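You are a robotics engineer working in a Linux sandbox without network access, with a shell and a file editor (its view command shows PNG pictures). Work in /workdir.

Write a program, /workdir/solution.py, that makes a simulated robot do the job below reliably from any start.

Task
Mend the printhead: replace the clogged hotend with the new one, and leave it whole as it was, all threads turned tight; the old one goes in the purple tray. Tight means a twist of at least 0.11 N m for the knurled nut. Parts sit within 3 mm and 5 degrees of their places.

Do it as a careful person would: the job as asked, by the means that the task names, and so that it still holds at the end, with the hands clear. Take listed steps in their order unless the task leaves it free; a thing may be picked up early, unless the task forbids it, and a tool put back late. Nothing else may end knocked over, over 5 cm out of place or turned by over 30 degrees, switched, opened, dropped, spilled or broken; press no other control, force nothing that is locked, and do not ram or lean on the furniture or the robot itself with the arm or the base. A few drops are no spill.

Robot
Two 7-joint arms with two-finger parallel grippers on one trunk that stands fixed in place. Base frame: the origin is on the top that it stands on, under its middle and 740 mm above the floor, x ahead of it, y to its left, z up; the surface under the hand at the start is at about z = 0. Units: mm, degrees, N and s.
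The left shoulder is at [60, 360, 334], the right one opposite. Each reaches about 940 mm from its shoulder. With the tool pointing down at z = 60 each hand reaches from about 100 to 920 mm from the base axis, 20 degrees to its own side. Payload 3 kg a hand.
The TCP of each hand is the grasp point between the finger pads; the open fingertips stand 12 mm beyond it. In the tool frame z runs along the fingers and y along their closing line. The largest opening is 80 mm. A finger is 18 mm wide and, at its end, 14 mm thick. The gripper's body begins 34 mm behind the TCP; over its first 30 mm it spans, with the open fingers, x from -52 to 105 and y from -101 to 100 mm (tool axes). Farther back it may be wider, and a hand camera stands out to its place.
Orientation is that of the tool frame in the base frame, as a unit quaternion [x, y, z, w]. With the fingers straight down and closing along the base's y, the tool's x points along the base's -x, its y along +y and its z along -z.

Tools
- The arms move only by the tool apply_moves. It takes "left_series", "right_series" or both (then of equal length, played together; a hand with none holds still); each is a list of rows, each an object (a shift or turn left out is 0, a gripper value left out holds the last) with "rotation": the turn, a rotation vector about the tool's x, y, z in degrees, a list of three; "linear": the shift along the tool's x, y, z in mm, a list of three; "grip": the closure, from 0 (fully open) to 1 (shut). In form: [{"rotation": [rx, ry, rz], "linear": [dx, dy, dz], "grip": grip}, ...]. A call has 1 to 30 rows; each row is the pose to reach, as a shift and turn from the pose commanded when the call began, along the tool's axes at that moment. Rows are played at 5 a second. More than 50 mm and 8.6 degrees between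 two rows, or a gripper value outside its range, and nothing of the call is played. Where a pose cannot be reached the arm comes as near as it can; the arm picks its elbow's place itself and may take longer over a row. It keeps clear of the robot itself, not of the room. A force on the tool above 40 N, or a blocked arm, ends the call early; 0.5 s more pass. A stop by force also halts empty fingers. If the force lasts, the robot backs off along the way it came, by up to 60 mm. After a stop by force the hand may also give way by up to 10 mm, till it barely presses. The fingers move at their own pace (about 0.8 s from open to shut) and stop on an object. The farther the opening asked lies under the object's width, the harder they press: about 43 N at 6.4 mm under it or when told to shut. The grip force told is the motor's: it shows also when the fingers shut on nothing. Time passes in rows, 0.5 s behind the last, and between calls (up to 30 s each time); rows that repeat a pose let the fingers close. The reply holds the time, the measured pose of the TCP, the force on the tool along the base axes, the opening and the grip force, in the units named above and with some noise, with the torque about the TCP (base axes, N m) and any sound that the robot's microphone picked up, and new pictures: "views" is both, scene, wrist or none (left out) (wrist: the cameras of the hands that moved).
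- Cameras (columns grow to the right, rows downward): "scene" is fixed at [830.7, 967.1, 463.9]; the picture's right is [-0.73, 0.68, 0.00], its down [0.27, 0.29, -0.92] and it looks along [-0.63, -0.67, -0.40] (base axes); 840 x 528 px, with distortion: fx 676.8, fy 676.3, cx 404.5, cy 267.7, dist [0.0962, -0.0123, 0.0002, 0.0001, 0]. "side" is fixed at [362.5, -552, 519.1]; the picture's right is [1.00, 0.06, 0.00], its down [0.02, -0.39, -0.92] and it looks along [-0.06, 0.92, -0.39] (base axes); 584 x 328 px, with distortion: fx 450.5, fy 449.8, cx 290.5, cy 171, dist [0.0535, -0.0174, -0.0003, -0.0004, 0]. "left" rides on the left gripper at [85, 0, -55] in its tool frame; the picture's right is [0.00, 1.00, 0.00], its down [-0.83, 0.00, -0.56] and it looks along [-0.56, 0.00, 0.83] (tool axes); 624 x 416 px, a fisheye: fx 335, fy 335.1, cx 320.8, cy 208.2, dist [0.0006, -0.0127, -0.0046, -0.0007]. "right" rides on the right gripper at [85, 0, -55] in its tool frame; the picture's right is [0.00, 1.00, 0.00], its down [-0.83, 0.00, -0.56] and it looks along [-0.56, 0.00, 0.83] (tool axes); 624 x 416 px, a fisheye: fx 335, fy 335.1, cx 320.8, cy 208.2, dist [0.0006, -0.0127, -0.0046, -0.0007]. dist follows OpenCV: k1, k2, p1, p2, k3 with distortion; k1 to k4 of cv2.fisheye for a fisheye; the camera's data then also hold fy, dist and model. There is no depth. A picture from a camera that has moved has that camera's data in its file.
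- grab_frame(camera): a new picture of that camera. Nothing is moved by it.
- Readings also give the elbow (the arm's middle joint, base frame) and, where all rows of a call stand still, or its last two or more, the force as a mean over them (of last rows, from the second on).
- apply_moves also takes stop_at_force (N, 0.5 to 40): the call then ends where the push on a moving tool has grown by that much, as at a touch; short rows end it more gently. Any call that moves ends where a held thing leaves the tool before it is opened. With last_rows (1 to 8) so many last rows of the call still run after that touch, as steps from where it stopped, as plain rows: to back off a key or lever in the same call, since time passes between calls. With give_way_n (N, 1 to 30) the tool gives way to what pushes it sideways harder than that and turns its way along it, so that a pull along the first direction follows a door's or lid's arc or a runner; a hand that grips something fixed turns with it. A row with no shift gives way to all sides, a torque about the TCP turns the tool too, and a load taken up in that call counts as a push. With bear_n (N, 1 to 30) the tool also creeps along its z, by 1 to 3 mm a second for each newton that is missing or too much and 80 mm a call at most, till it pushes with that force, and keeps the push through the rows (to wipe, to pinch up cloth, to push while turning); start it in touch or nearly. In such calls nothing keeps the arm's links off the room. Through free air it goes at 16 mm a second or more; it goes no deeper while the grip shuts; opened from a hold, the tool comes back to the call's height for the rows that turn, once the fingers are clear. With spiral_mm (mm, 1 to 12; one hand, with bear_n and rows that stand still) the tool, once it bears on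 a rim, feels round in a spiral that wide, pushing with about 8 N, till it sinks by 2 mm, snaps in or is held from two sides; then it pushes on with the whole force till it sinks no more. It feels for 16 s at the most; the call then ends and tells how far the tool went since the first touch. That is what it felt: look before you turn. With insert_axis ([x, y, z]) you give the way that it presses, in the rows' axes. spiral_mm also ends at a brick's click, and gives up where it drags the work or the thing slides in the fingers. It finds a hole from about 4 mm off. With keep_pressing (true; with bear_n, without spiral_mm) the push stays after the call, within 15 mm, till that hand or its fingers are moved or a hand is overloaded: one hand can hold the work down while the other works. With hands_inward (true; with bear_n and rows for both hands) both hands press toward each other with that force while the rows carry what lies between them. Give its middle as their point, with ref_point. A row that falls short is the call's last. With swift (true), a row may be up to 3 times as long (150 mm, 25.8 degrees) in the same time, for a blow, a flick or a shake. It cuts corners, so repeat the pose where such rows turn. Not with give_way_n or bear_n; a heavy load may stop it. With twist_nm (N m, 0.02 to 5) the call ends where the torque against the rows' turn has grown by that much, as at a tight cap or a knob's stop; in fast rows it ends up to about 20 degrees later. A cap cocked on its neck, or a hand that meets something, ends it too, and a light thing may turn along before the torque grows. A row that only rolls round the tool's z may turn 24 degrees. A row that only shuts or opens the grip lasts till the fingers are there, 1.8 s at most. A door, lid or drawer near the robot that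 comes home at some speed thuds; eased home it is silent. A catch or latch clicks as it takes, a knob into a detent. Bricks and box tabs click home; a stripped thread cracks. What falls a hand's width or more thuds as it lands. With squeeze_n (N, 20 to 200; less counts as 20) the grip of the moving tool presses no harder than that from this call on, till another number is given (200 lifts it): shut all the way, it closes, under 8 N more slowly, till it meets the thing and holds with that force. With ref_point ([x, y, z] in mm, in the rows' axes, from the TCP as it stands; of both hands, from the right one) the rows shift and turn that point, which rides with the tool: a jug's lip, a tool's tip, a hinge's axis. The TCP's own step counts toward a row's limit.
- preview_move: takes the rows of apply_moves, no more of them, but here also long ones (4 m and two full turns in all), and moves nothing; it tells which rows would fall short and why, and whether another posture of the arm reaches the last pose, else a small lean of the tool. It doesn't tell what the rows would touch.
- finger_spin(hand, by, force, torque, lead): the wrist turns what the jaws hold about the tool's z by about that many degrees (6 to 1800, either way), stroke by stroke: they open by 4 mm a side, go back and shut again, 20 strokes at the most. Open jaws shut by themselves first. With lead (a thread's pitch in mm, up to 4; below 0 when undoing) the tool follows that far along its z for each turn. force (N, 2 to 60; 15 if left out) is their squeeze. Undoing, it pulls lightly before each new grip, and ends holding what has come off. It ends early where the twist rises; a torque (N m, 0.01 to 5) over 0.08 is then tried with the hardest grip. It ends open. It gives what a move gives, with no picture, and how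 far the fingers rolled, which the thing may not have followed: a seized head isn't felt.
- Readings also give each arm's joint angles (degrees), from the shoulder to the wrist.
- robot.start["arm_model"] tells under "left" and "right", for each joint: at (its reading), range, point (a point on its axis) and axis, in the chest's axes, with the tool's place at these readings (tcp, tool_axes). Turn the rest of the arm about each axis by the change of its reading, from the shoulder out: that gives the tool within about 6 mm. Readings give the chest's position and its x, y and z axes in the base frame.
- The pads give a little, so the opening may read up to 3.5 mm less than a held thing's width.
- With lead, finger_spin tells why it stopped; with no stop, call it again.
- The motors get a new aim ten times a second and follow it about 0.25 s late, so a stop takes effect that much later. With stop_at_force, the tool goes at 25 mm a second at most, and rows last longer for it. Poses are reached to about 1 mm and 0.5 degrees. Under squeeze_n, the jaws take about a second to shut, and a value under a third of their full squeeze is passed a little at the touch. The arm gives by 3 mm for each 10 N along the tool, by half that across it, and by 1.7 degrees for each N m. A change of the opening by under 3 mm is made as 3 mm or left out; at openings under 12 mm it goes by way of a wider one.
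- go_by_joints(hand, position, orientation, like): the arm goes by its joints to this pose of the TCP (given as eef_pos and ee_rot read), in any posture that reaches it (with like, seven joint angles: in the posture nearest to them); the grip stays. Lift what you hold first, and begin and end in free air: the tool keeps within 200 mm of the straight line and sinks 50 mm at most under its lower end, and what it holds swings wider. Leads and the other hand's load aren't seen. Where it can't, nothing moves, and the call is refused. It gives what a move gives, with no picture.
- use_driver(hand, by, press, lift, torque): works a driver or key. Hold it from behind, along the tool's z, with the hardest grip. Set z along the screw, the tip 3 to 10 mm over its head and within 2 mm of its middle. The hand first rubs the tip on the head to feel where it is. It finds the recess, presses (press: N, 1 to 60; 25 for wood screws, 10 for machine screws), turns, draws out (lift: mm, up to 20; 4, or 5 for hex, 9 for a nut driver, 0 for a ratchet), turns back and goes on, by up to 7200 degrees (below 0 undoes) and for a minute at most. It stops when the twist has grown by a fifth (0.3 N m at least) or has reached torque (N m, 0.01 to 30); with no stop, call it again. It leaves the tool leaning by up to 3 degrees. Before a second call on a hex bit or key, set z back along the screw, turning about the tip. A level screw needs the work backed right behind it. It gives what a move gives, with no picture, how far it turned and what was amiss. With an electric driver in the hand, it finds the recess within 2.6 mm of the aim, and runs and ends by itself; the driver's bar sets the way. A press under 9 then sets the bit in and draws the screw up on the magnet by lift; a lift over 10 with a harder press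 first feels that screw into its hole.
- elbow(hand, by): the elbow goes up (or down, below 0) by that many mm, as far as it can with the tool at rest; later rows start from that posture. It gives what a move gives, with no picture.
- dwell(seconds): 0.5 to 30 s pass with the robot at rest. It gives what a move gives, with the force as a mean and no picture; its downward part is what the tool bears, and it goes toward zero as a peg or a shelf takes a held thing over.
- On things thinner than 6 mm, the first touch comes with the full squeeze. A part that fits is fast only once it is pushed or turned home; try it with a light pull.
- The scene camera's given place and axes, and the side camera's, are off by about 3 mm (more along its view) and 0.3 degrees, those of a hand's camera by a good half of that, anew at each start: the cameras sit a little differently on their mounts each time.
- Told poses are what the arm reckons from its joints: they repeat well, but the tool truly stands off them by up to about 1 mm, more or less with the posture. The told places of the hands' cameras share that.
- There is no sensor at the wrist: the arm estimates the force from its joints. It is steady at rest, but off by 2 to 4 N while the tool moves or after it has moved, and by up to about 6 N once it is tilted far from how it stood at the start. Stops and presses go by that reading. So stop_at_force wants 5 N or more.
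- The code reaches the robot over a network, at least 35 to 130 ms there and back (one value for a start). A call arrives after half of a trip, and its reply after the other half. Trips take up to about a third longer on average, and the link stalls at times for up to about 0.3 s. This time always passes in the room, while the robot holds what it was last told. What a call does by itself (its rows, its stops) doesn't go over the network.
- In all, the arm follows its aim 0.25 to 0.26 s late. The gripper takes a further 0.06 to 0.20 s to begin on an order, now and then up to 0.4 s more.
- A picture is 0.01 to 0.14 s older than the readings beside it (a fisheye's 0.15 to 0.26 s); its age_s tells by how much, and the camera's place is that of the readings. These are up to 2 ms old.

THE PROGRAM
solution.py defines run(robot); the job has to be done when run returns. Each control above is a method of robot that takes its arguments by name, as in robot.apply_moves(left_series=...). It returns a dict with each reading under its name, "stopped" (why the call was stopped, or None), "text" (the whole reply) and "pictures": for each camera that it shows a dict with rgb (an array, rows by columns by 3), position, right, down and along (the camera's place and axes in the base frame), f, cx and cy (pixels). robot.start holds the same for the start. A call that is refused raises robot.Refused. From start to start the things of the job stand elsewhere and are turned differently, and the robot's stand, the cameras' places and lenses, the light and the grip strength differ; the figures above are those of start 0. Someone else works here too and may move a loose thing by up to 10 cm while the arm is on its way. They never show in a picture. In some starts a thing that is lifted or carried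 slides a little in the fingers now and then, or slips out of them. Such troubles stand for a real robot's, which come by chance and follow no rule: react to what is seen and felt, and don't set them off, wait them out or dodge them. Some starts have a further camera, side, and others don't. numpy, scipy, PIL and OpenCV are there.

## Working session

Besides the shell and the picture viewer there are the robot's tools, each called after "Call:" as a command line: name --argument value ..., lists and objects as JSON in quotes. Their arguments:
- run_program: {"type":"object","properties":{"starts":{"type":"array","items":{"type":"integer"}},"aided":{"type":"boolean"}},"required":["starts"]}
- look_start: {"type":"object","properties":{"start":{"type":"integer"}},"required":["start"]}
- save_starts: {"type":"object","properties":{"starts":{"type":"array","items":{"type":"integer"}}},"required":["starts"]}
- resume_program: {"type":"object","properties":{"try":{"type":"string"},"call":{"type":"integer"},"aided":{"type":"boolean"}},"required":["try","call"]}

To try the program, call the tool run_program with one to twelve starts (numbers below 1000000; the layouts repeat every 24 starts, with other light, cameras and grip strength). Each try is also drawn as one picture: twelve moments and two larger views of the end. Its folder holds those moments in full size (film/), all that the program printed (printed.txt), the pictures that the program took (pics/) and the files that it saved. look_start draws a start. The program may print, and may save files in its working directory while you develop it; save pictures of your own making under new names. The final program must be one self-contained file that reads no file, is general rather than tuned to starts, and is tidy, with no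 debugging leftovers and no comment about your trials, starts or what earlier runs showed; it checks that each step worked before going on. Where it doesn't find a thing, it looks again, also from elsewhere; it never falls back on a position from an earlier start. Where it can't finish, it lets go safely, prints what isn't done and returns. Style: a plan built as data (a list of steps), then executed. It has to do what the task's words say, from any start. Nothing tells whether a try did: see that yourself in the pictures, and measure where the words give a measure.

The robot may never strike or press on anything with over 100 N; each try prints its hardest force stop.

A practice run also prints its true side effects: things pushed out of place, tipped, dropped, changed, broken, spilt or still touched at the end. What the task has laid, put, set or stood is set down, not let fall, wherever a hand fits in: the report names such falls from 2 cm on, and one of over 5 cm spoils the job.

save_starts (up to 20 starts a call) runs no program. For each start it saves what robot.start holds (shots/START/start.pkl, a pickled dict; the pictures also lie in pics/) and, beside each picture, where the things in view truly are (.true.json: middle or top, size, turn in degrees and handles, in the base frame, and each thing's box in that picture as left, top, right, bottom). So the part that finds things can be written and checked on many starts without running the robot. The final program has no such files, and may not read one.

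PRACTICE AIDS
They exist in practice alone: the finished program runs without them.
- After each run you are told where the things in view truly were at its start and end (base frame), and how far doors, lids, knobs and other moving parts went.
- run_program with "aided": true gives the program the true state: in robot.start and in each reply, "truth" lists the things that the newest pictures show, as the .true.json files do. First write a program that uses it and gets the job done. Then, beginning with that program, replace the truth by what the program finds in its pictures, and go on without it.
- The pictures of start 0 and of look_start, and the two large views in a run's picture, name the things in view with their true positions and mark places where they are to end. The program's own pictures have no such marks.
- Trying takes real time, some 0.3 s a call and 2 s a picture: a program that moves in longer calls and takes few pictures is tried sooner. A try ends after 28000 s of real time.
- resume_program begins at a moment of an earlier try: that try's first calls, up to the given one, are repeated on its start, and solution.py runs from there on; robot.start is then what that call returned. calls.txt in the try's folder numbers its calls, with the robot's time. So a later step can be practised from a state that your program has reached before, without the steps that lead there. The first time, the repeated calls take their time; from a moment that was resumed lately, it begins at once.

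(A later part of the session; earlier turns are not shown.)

View /tmp/scene0.png

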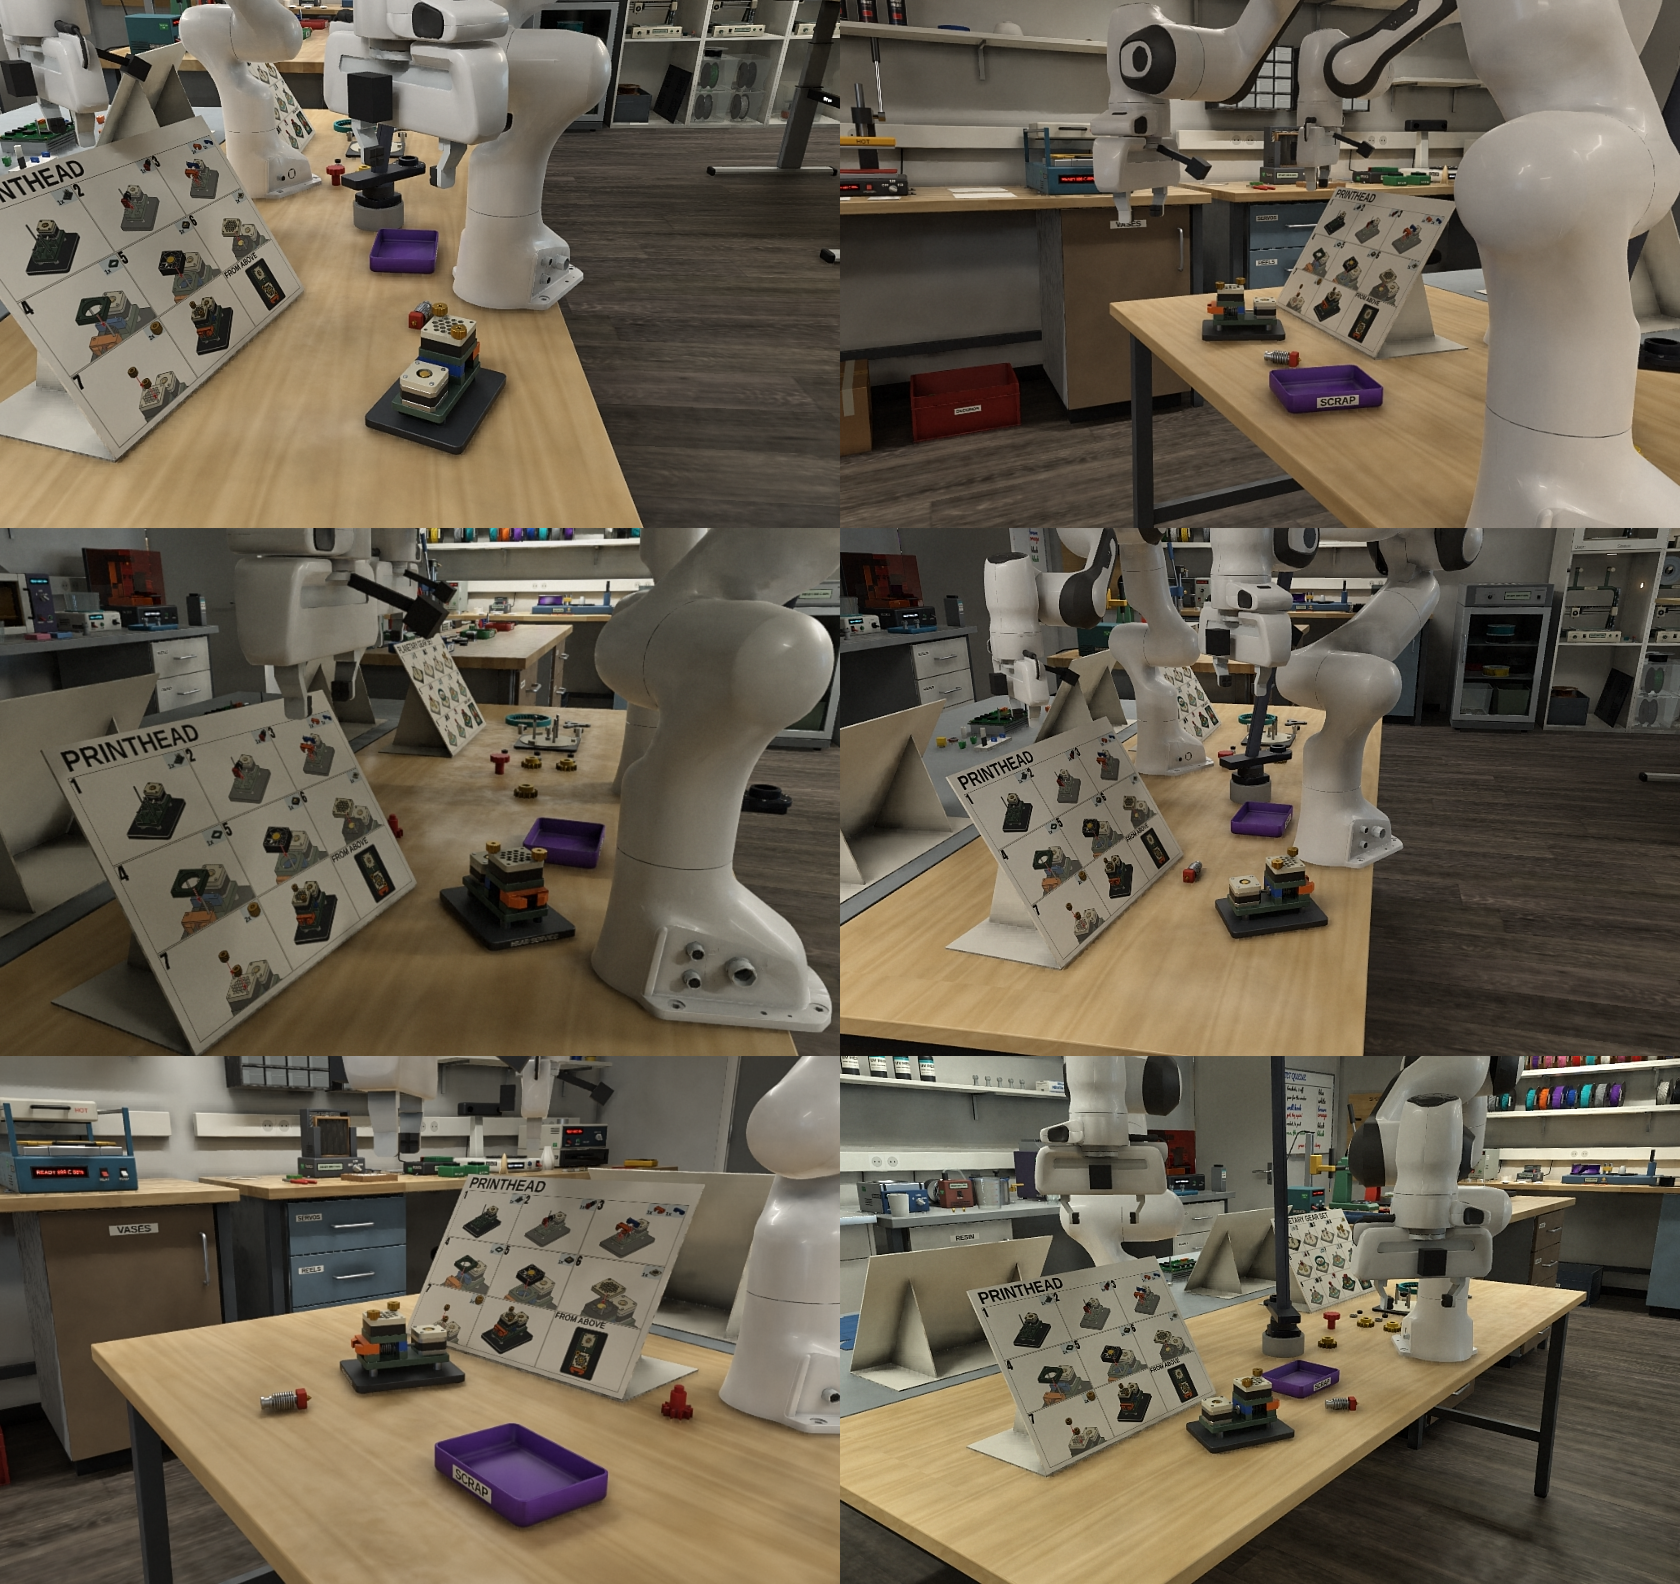

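View /tmp/scene1.png

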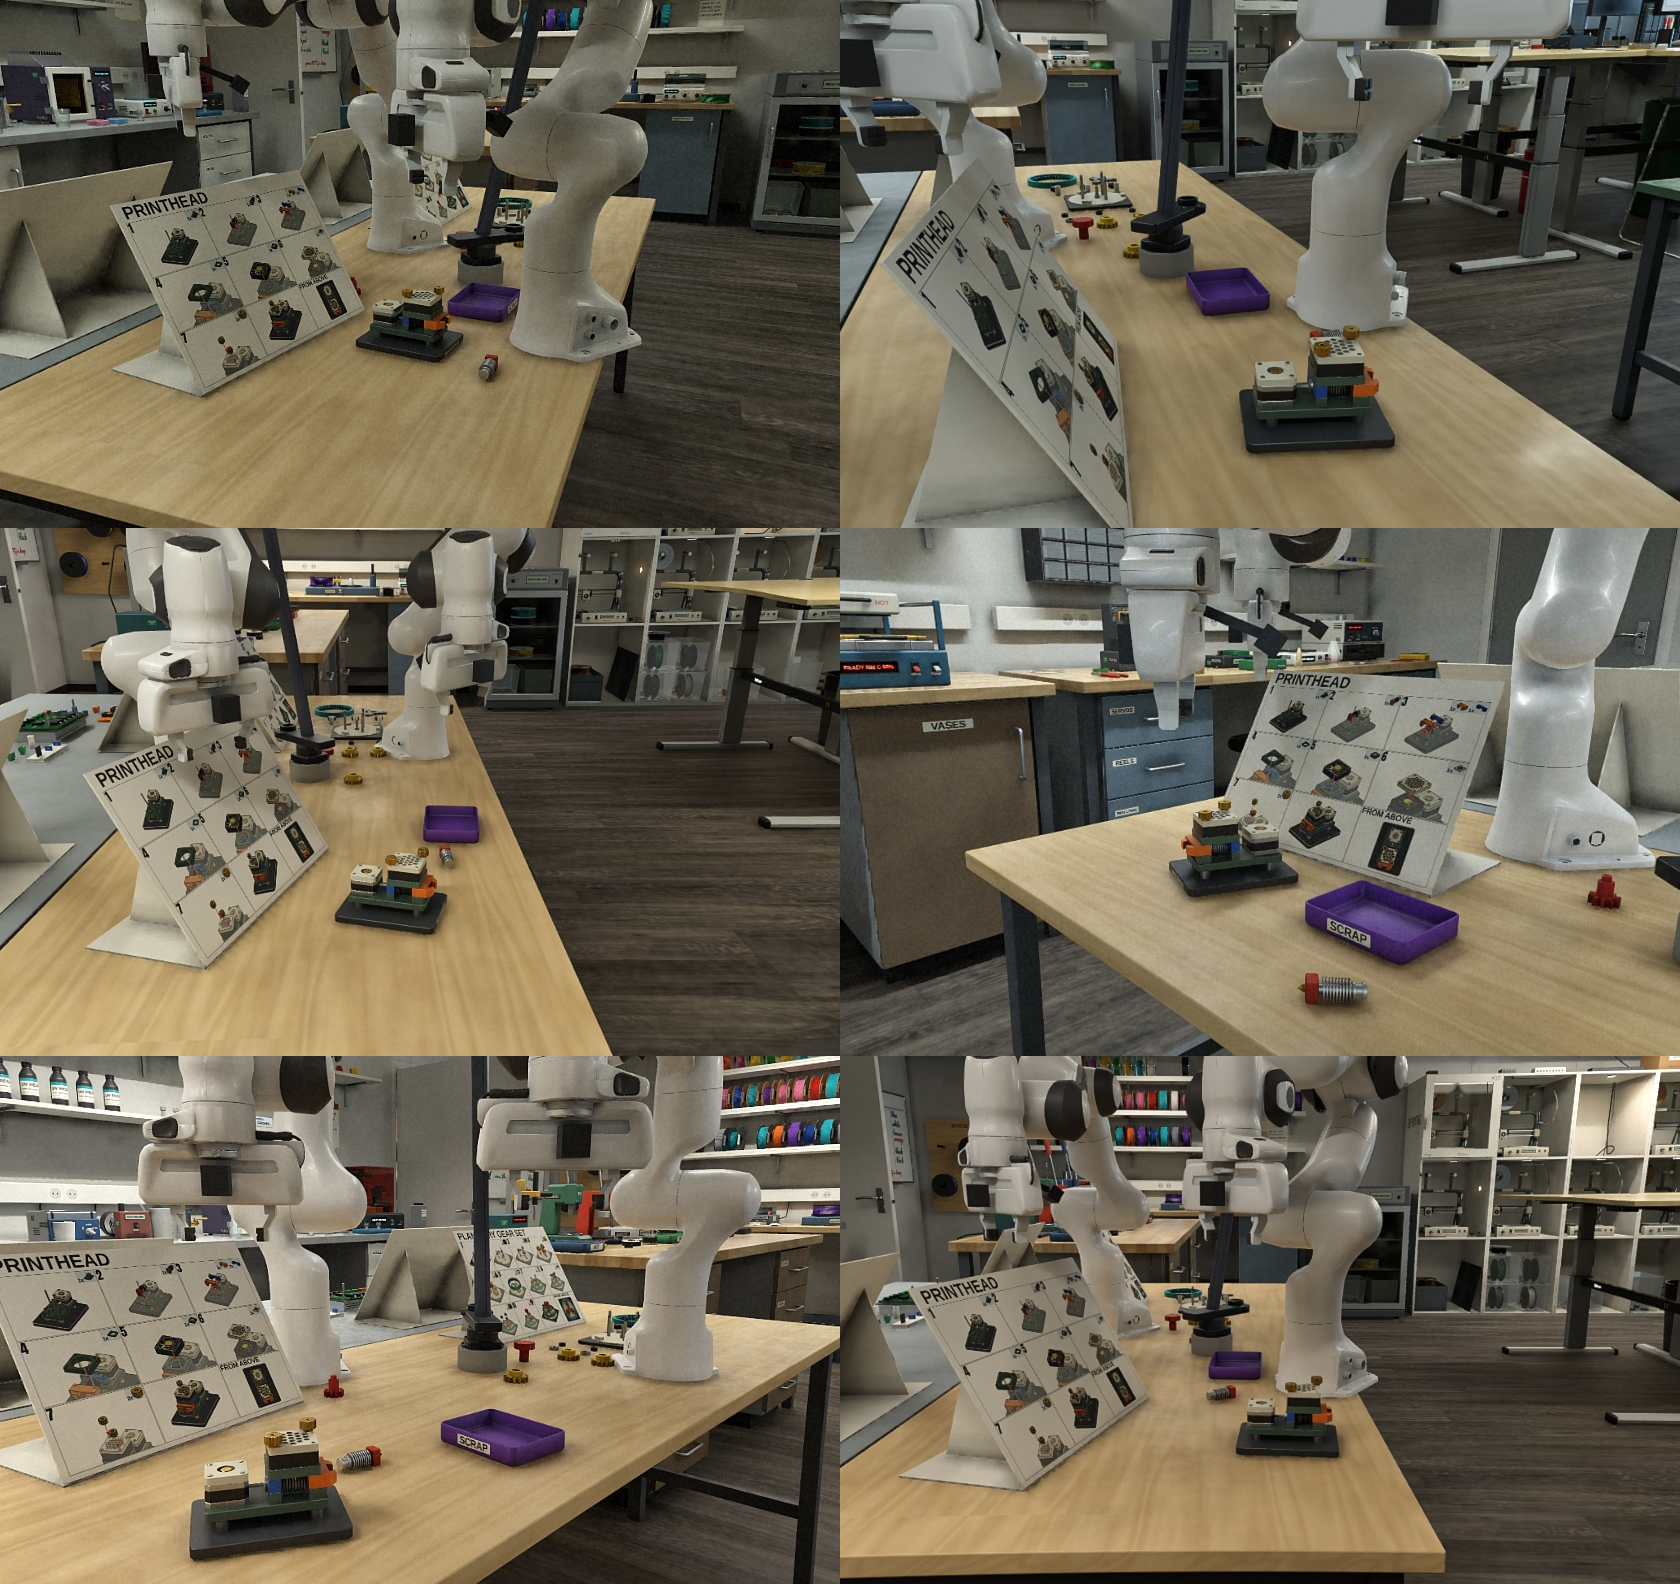

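View /tmp/scene2.png

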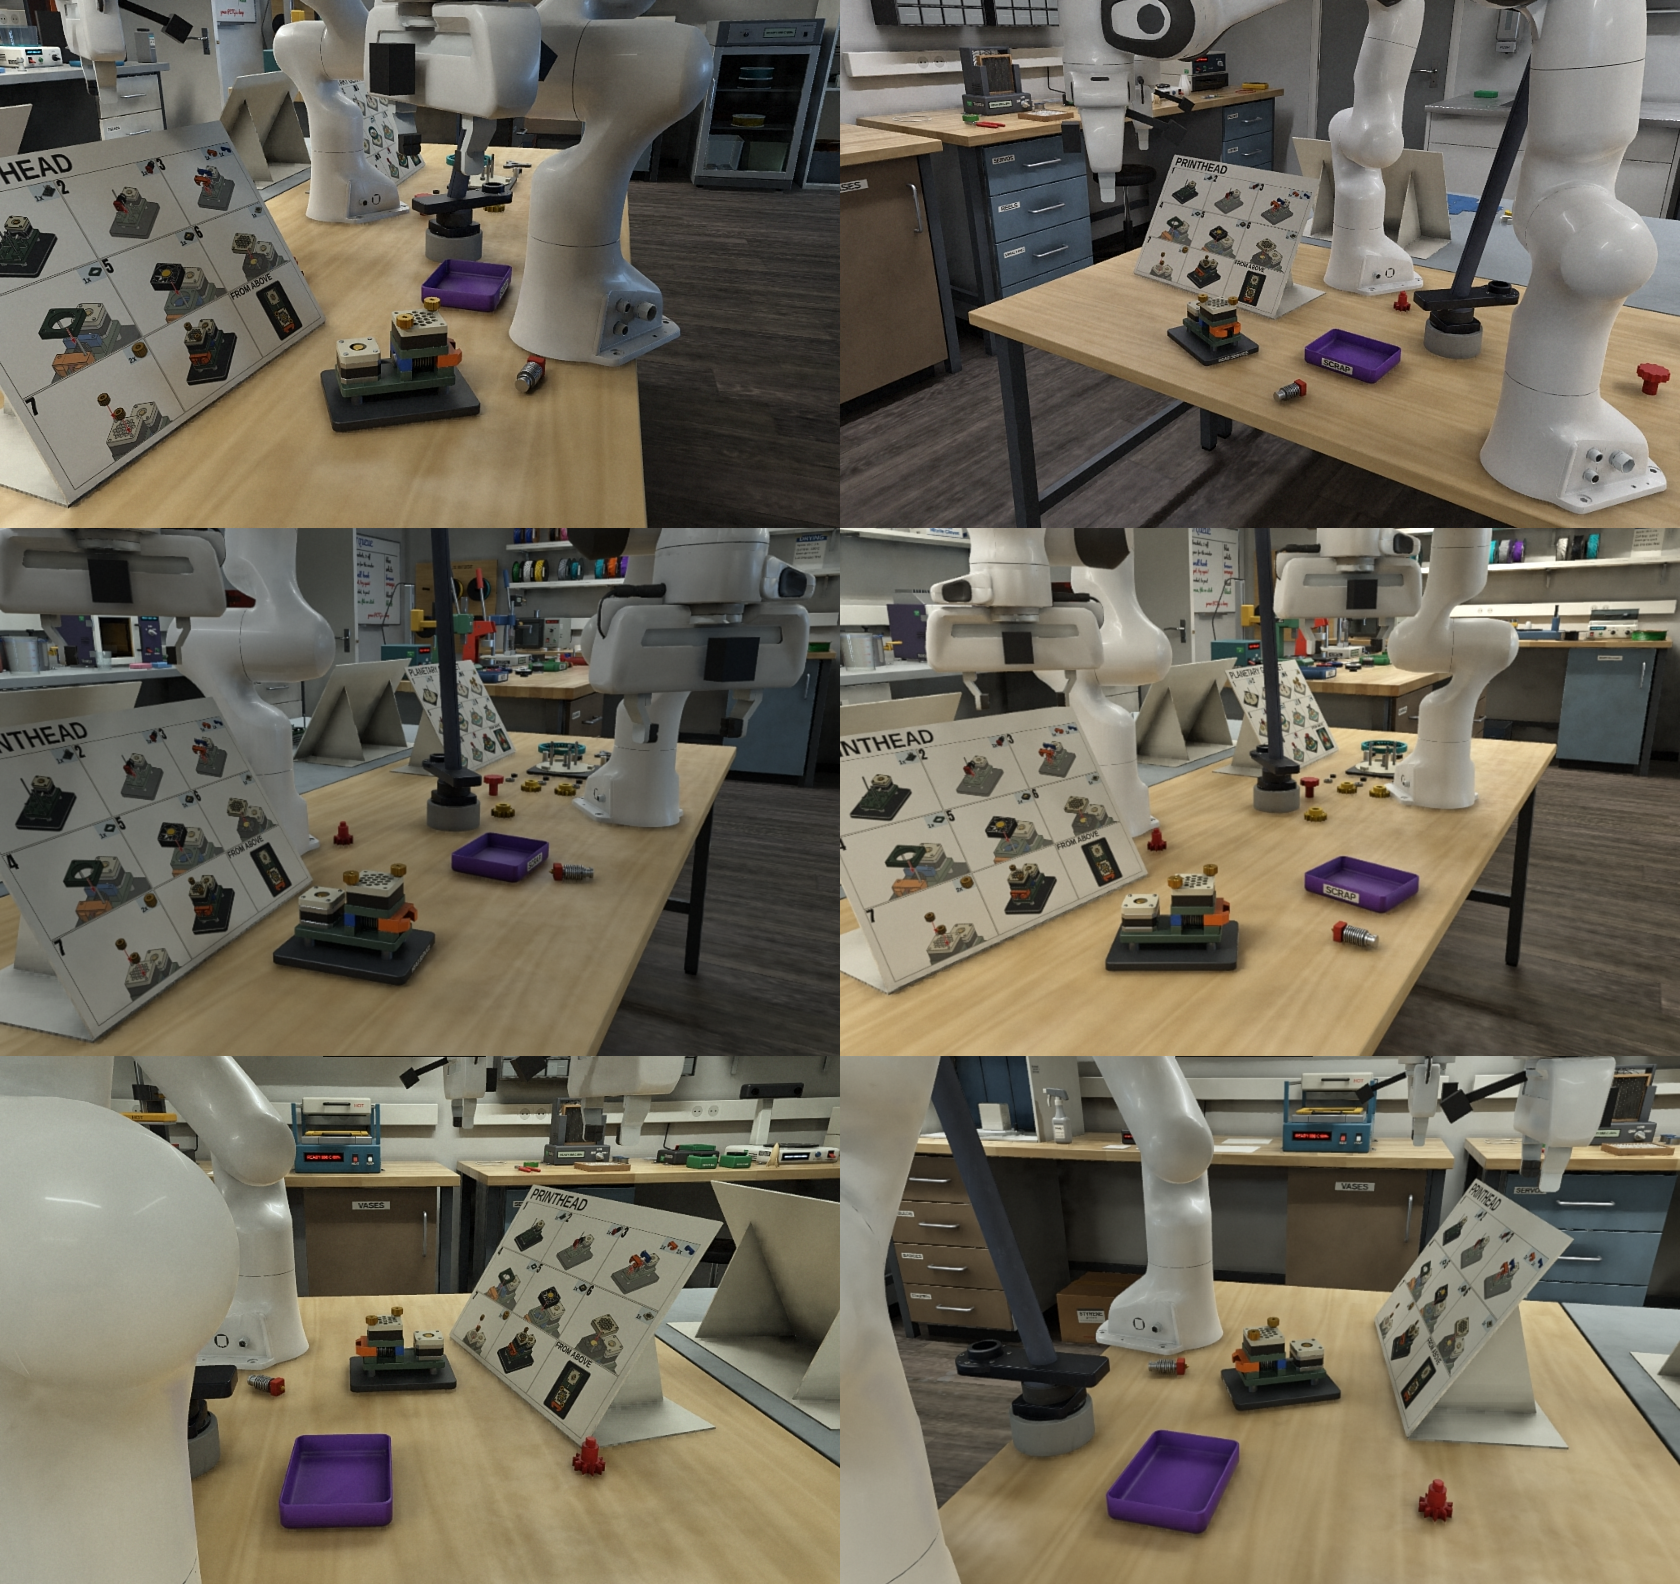

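View /tmp/scene3.png

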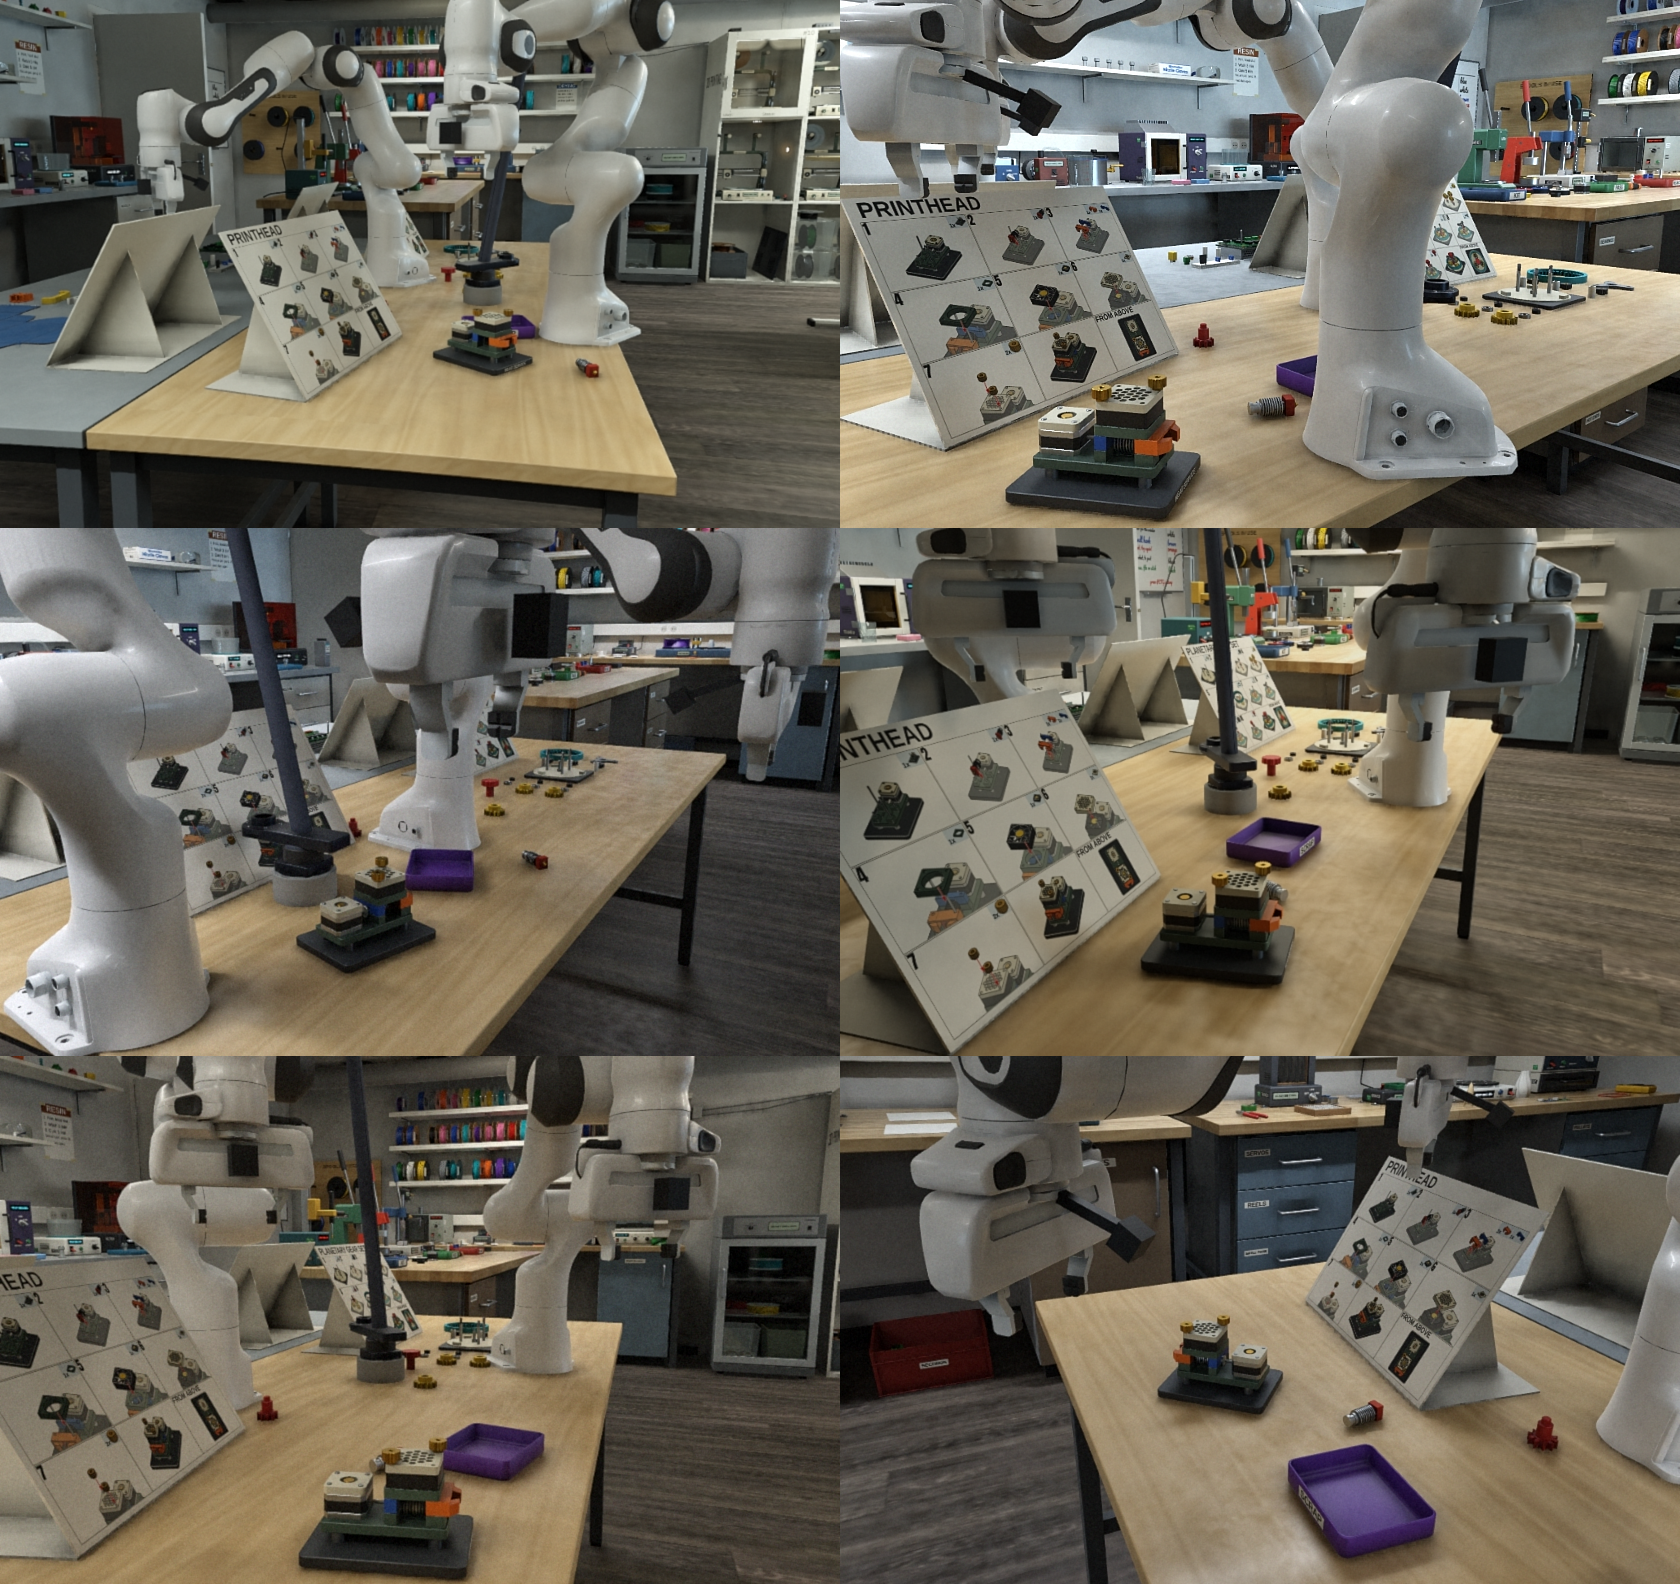

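```bash
mkdir -p /workdir/dev; cd /workdir; cat > dev/base.py <<'EOF'
import numpy as np, cv2, json, pickle
from scipy.spatial.transform import Rotation as Rot

def down(yaw, tilt=0.0):
    """tool pointing down; yaw 0: tool x = -base x. tilt about tool y"""
    return Rot.from_euler('z', yaw, degrees=True).as_matrix() @ np.diag([-1., 1., -1.]) @ Rot.from_euler('y', tilt, degrees=True).as_matrix()

class Arm:
    def __init__(s, robot, hand):
        s.r, s.h = robot, hand
        s.take(robot.start)
        s.p, s.R = s.mp.copy(), s.mR.copy()
    def take(s, rep):
        s.rep = rep
        s.mp = np.array(rep[s.h + '_eef_pos'], float)
        s.mR = Rot.from_quat(rep[s.h + '_ee_rot']).as_matrix()
        s.F = np.array(rep[s.h + '_contact_force'], float)
        s.w = rep[s.h + '_grip_width']
        return rep
    def sync(s):
        s.p, s.R = s.mp.copy(), s.mR.copy()
    def go(s, p=None, R=None, grip=None, step=35., hold=1, **kw):
        p = s.p if p is None else np.array(p, float); R = s.R if R is None else R
        while True:
            d = s.R.T @ (p - s.p); rv = Rot.from_matrix(s.R.T @ R).as_rotvec(degrees=True)
            n = max(1, int(np.ceil(max(np.linalg.norm(d) / step, np.linalg.norm(rv) / 8))))
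            m = min(n, 30 - hold)
            rows = [{'linear': (d * k / n).tolist(), 'rotation': (rv * k / n).tolist()} for k in range(1, m + 1)]
            rows += [dict(rows[-1]) for _ in range(hold)]
            if grip is not None:
                for r in rows: r['grip'] = grip
            rep = s.take(s.r.apply_moves(**{s.h + '_series': rows}, **kw))
            if rep['stopped']:
                print('STOP', rep['stopped']); s.sync(); return rep
            s.p = s.p + s.R @ d * m / n; s.R = s.R @ Rot.from_rotvec(rv * m / n, degrees=True).as_matrix()
            if m == n: return rep
    def snap(s):
        return s.r.grab_frame(camera=s.h)
EOF
cat > dev/e1.py <<'EOF'
def run(robot):
    a = Arm(robot, 'left')
    print(json.dumps(robot.start.get('truth')))
    c = np.array([335., 508., 70.])
    def look(target, yaw, tilt, dist):
        R = down(yaw, tilt)
        al = R @ np.array([-0.56, 0, 0.83]); cam = np.array(target) - al * dist
        p = cam - R @ np.array([85., 0, -55])
        rep = a.go(p, R, hold=2)
        print(yaw, tilt, p.round(), a.mp, a.rep['left_joint angles'])
        rep = a.snap()
        return rep
    rep = look(c, 21, 0, 230); print(rep['text']); print(rep.keys())
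    print(a.rep['text'])
    look(c, 21, 25, 190)
    look(c, 21, -15, 170)
    look(c, 66, 0, 185)
    look(c, 111, 0, 185)
    look(c, 111, -20, 175)
    look(c, 21, 0, 200)
    look(c, -24, 0, 185)
    look(c, -69, 0, 185)
    look(c, -69, -20, 175)
    a.go([330, 500, 330], down(-61))
    # the leaflet
    look([510, 240, 150], -61, -15, 300)
    look([226, 354, 11], 0, 0, 400)
    look([226, 354, 11], 0, 0, 230)
EOF
cat dev/base.py dev/e1.py > solution.py
```

```text
(no output)
```

Call:
run_program --starts '[0]' --aided true

```text
start 0: the program ran to its end; ended at 31 s after 27 calls; force stops 0; side effects: none; picture: runs/003_start0/film.png
truly, at the start (base frame, mm): head carriage middle [350.0, 514.0, 51.0], turned -69.0 degrees; new hotend middle [226.0, 354.0, 11.0], turned 117.0 degrees; neck clamp middle [346.0, 513.0, 52.0], turned -69.0 degrees; cooling duct middle [300.0, 495.0, 52.0], turned -69.0 degrees; fan shroud middle [327.0, 505.0, 64.0], turned -69.0 degrees; head fan middle [327.0, 505.0, 76.0], turned -69.0 degrees; fan grille middle [327.0, 505.0, 88.0], turned -69.0 degrees; knurled nut middle [339.0, 531.0, 98.0], turned -69.0 degrees; knurled nut middle [316.0, 480.0, 98.0], turned -69.0 degrees; clogged hotend middle [324.0, 504.0, 45.0], turned -69.0 degrees; purple tray top [81.0, 166.0, 4.0], turned -138.0 degrees; leaflet middle [522.0, 178.0, 133.0], turned -151.0 degrees; leaflet middle [793.0, -121.0, 133.0], turned 45.0 degrees; sun gear middle [293.0, -18.0, 19.0], turned -140.0 degrees
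truly, at the end (base frame, mm): head carriage middle [350.0, 514.0, 51.0], turned -69.0 degrees; new hotend middle [226.0, 354.0, 11.0], turned 117.0 degrees; neck clamp middle [346.0, 513.0, 52.0], turned -69.0 degrees; cooling duct middle [300.0, 495.0, 52.0], turned -69.0 degrees; fan shroud middle [327.0, 505.0, 64.0], turned -69.0 degrees; head fan middle [327.0, 505.0, 76.0], turned -69.0 degrees; fan grille middle [327.0, 505.0, 88.0], turned -69.0 degrees; knurled nut middle [339.0, 531.0, 98.0], turned -69.0 degrees; knurled nut middle [316.0, 480.0, 98.0], turned -69.0 degrees; clogged hotend middle [324.0, 504.0, 45.0], turned -69.0 degrees; purple tray top [81.0, 166.0, 4.0], turned -138.0 degrees; leaflet middle [522.0, 178.0, 133.0], turned -151.0 degrees; leaflet middle [793.0, -121.0, 133.0], turned 45.0 degrees; sun gear middle [293.0, -18.0, 19.0], turned -140.0 degrees; purple tray middle [81.0, 166.0, 14.0], turned -138.0 degrees
, "yaw": -138.0}, {"name": "leaflet", "centre": [522.0, 178.0, 133.0], "size": [420.0, 193.0, 265.0], "yaw": -151.0, "tilt": 0, "foot_top_z": [0.0, 265.0]}, {"name": "leaflet", "centre": [793.0, -121.0, 133.0], "size": [420.0, 193.0, 265.0], "yaw": 45.0, "tilt": 0, "foot_top_z": [0.0, 265.0]}, {"name": "sun gear", "centre": [293.0, -18.0, 19.0], "size": [35.0, 34.0, 38.0], "yaw": -140.0, "tilt": 0, "foot_top_z": [0.0, 38.0]}]
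21 0 [294. 492. 206.] [293.8 491.9 206.3] [-67.1, -55.0, 48.7, 173.7, 45.9, 59.1, -40.8]
taken
dict_keys(['stopped', 'text', 'taken', 'truth', 'pictures'])
clock: 2.7
left_eef_pos: [293.8, 491.9, 206.3]
left_ee_rot: [-0.181, 0.983, -0.001, 0.002]
left_contact_force: [0.4, -1.0, -0.1]
left_mean force: [0.34, -1.49, -0.19]
left_moment: [0.18, 0.05, 0.01]
left_grip_width: 80.0
left_grip_force: 0.0
left_joint angles: [-67.1, -55.0, 48.7, 173.7, 45.9, 59.1, -40.8]
left_elbow: [28.0, 126.0, 559.9]
right_eef_pos: [555.4, 69.5, 276.9]
right_ee_rot: [0.0, 1.0, 0.0, 0.0]
right_contact_force: [-0.2, 0.4, 0.4]
right_mean force: [-0.18, 0.21, 0.29]
right_moment: [0.02, -0.06, -0.04]
right_grip_width: 80.0
right_grip_force: 0.1
right_joint angles: [37.4, 21.4, 4.1, 97.7, -1.7, 60.9, 42.0]
right_elbow: [209.0, -238.9, 598.0]
left joints allow a turn about the tool's z of: [170.0, -180.0]
chest position: [-0.0, -0.1, 334.2]
chest axes: [[1.0, 0.0, 0.0], [0.0, 1.0, 0.0], [0.0, 0.0, 1.0]]
21 25 [357. 517. 172.] [357.2 516.2 172. ] [-102.0, -25.0, 77.4, 148.9, 22.2, 65.1, -24.6]
21 -15 [305. 496. 151.] [314.3 499.7 154.3] [-80.4, -58.6, 74.2, 173.8, 78.5, 55.8, -56.4]
66 0 [327. 491. 169.] [338.6 495.1 170.4] [-92.6, -62.3, 76.6, 161.2, 62.3, 72.6, -4.8]
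111 0 [342. 491. 169.] [353.  494.3 168.9] [-95.9, -68.8, 79.5, 158.4, 66.7, 78.6, 38.5]
111 -20 [350. 468. 150.] [359.4 471.5 150. ] [-84.2, -79.3, 89.7, 158.6, 65.4, 72.8, 52.1]
21 0 [310. 498. 181.] [322.3 503.  184. ] [-88.6, -56.0, 69.3, 163.6, 54.8, 67.9, -47.7]
-24 0 [318. 516. 169.] [329.8 519.3 170.2] [-90.0, -44.1, 69.3, 162.7, 49.1, 57.0, -89.7]
-69 0 [328. 525. 169.] [339.6 529.1 168. ] [-87.8, -33.9, 64.9, 161.7, 39.8, 49.7, -128.5]
-69 -20 [320. 548. 150.] [328.3 552.4 150.4] [-97.8, -16.6, 58.5, 157.4, 38.9, 53.5, -139.7]
-61 -15 [447. 354. 316.] [474.1 364.2 308.7] [-76.8, -47.0, 60.3, 140.7, 54.1, 82.6, -104.4]
0 0 [ 87. 354. 288.] [201.1 364.1 318.1] [-38.7, -92.6, 20.8, 173.1, 23.0, 104.8, -50.1]
0 0 [182. 354. 147.] [202.1 363.4 317.2] [-38.6, -92.4, 21.2, 173.2, 23.3, 104.7, -50.1]
```

```bash
cd /workdir; ls runs/003_start0 runs/003_start0/pics; cat runs/003_start0/calls.txt | cut -c1-250 | head -30; cat > dev/mont.py <<'EOF'
import sys
from PIL import Image, ImageDraw
def mont(files, out, cols=2, scale=1.0, crop=None):
    ims=[Image.open(f).convert('RGB') for f in files]
    if crop: ims=[im.crop(crop) for im in ims]
    ims=[im.resize((int(im.width*scale),int(im.height*scale)),Image.LANCZOS) for im in ims]
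    w=max(i.width for i in ims);h=max(i.height for i in ims)
    W=Image.new('RGB',(w*cols,h*((len(ims)+cols-1)//cols)))
    for k,im in enumerate(ims):
        ImageDraw.Draw(im).text((4,4),files[k].split('/')[-1],fill=(255,255,0))
        W.paste(im,((k%cols)*w,(k//cols)*h))
    W.save(out)
if __name__=='__main__':
    out,cols,scale,crop=sys.argv[1:5]
    mont(sys.argv[5:],out,int(cols),float(scale),None if crop=='-' else tuple(map(int,crop.split(','))))
EOF
python3 dev/mont.py /tmp/m.png 3 2 170,60,470,360 $(ls runs/003_start0/pics/*left.png | sed -n 2,10p)
```

```text
runs/003_start0:
calls.txt
film
film.png
pics
printed.txt
solution.py

runs/003_start0/pics:
000_left.json
000_left.png
000_right.json
000_right.png
000_scene.json
000_scene.png
000_side.json
000_side.png
002_left.json
002_left.png
004_left.json
004_left.png
007_left.json
007_left.png
009_left.json
009_left.png
011_left.json
011_left.png
014_left.json
014_left.png
016_left.json
016_left.png
019_left.json
019_left.png
021_left.json
021_left.png
023_left.json
023_left.png
027_left.json
027_left.png
030_left.json
030_left.png
032_left.json
032_left.png
1 2.7 s apply_moves
2 2.8 s grab_frame
3 4.6 s apply_moves
4 4.7 s grab_frame
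5 6.4 s apply_moves
6 6.5 s grab_frame
7 8.6 s apply_moves
8 8.7 s grab_frame
9 10.9 s apply_moves
10 11.0 s grab_frame
11 12.6 s apply_moves
12 12.7 s grab_frame
13 16.1 s apply_moves
14 16.1 s grab_frame
15 18.3 s apply_moves
16 18.4 s grab_frame
17 20.6 s apply_moves
18 20.7 s grab_frame
19 22.3 s apply_moves
20 22.4 s grab_frame
21 24.4 s apply_moves
22 26.6 s apply_moves
23 26.6 s grab_frame
24 29.9 s apply_moves
25 30.0 s grab_frame
26 30.8 s apply_moves
27 30.9 s grab_frame
```

View /tmp/m.png

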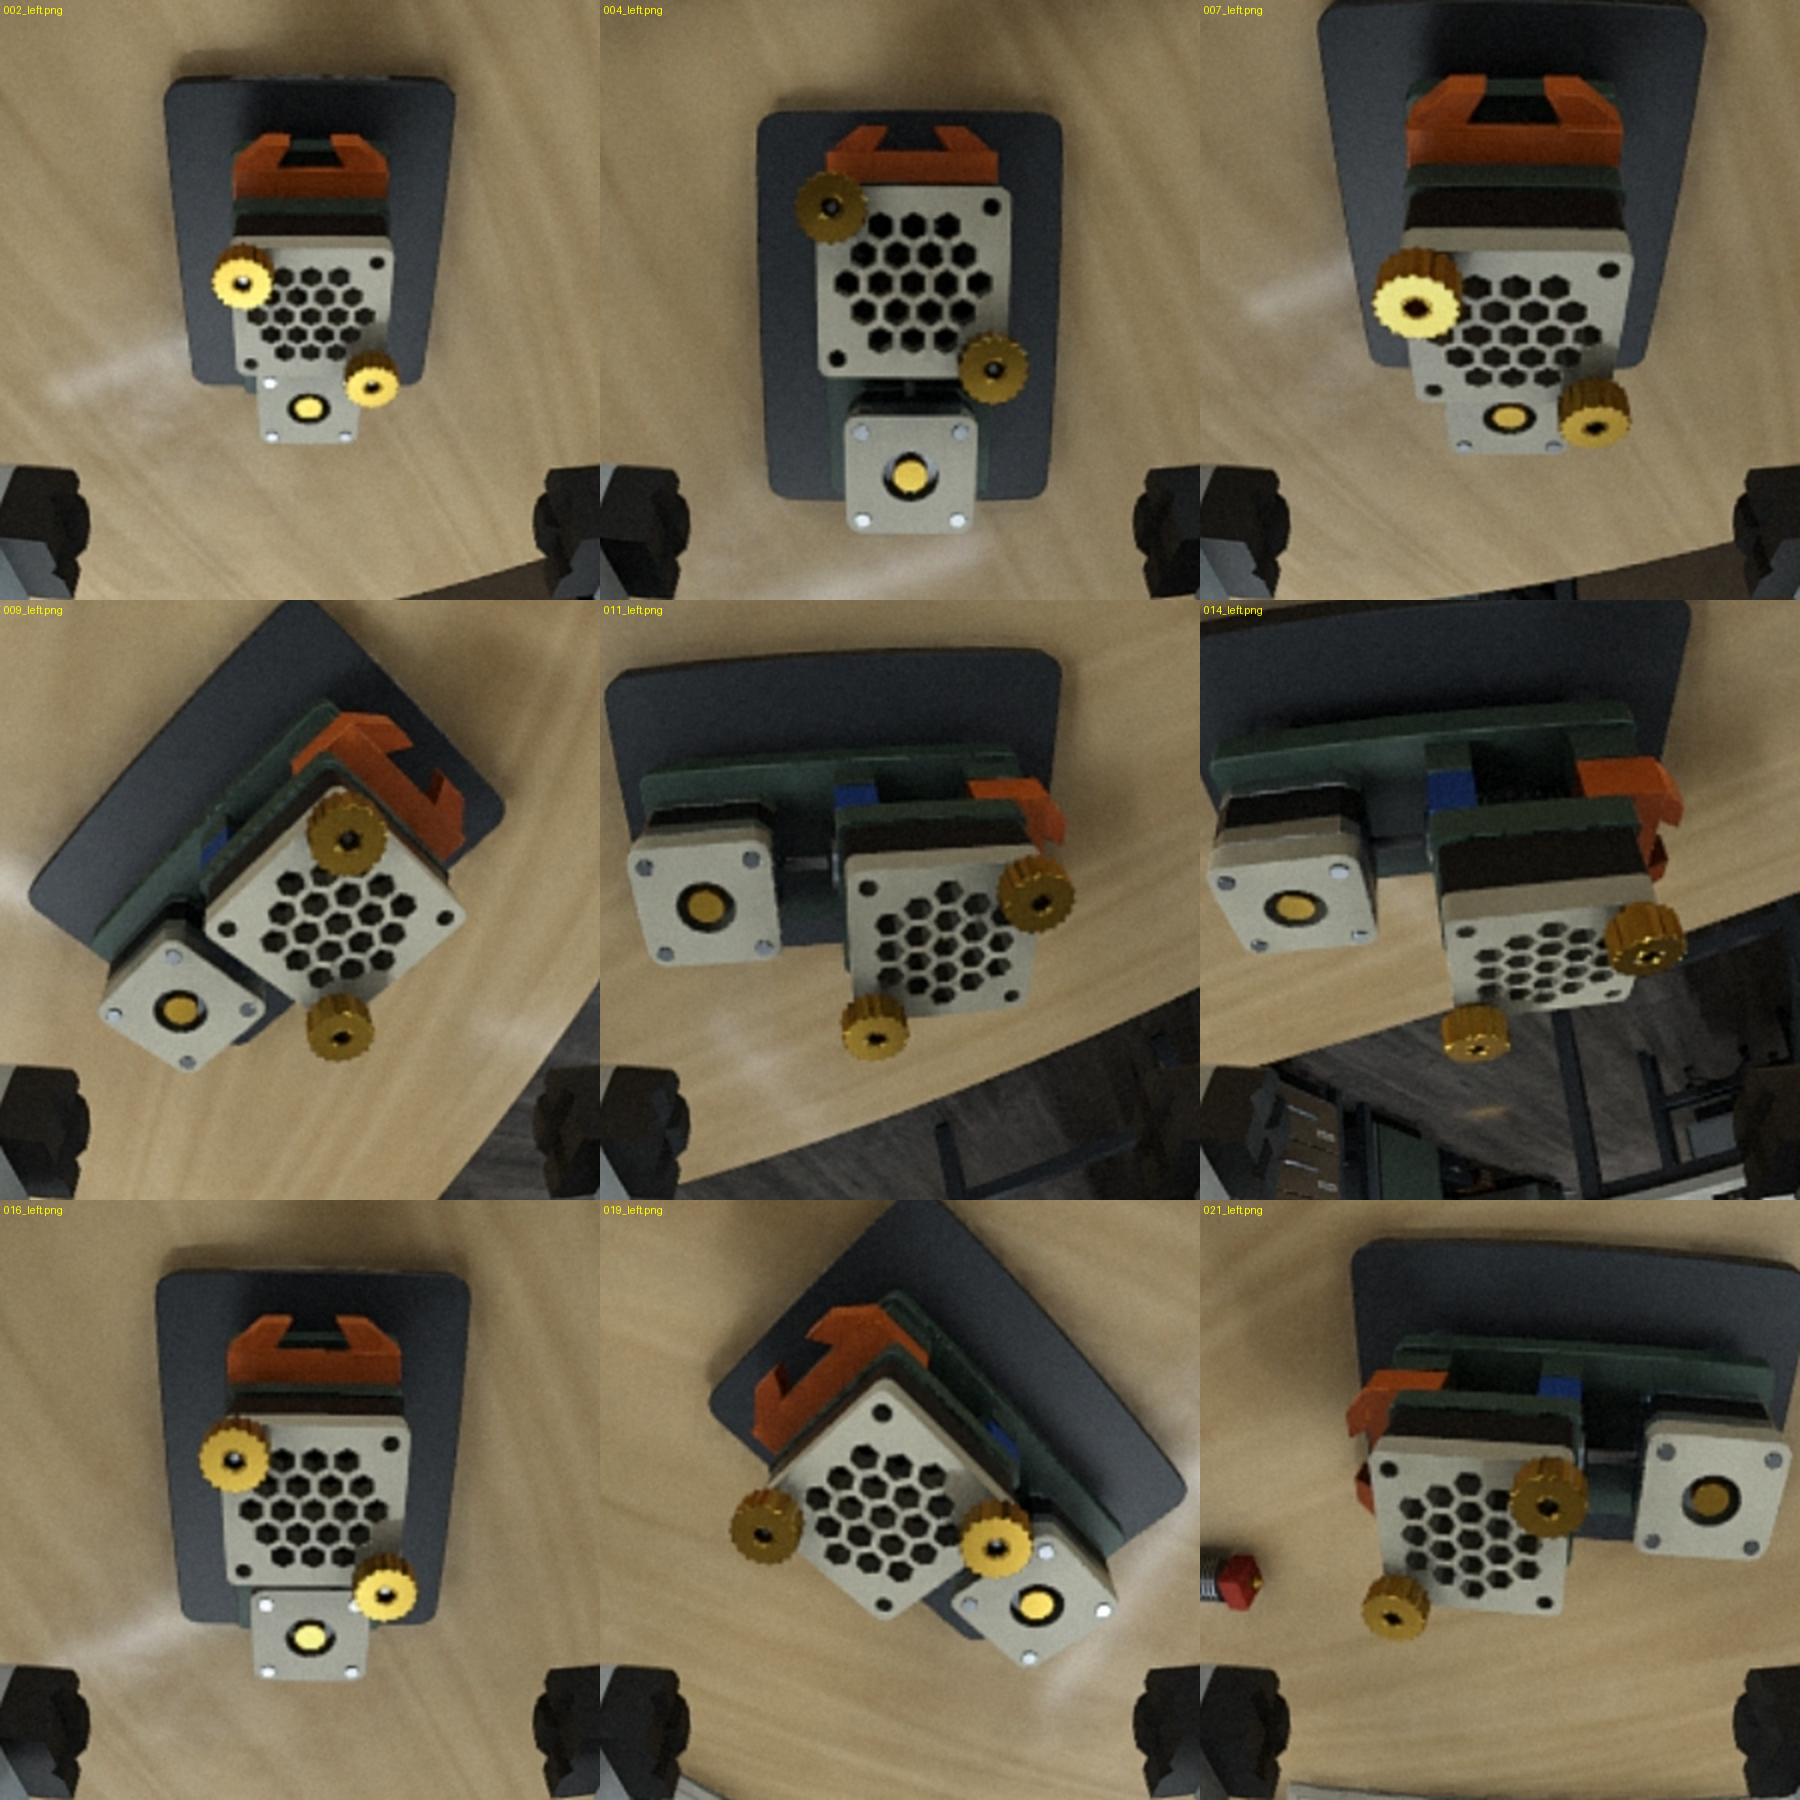

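```bash
cd /workdir; python3 dev/mont.py /tmp/m.png 1 2.5 - runs/003_start0/pics/027_left.png; python3 dev/mont.py /tmp/m2.png 1 4 0,190,330,470 shots/2/pics/000_scene.png;  python3 dev/mont.py /tmp/m2.png 1 4 30,170,430,528 shots/2/pics/000_scene.png
```

```text
(no output)
```

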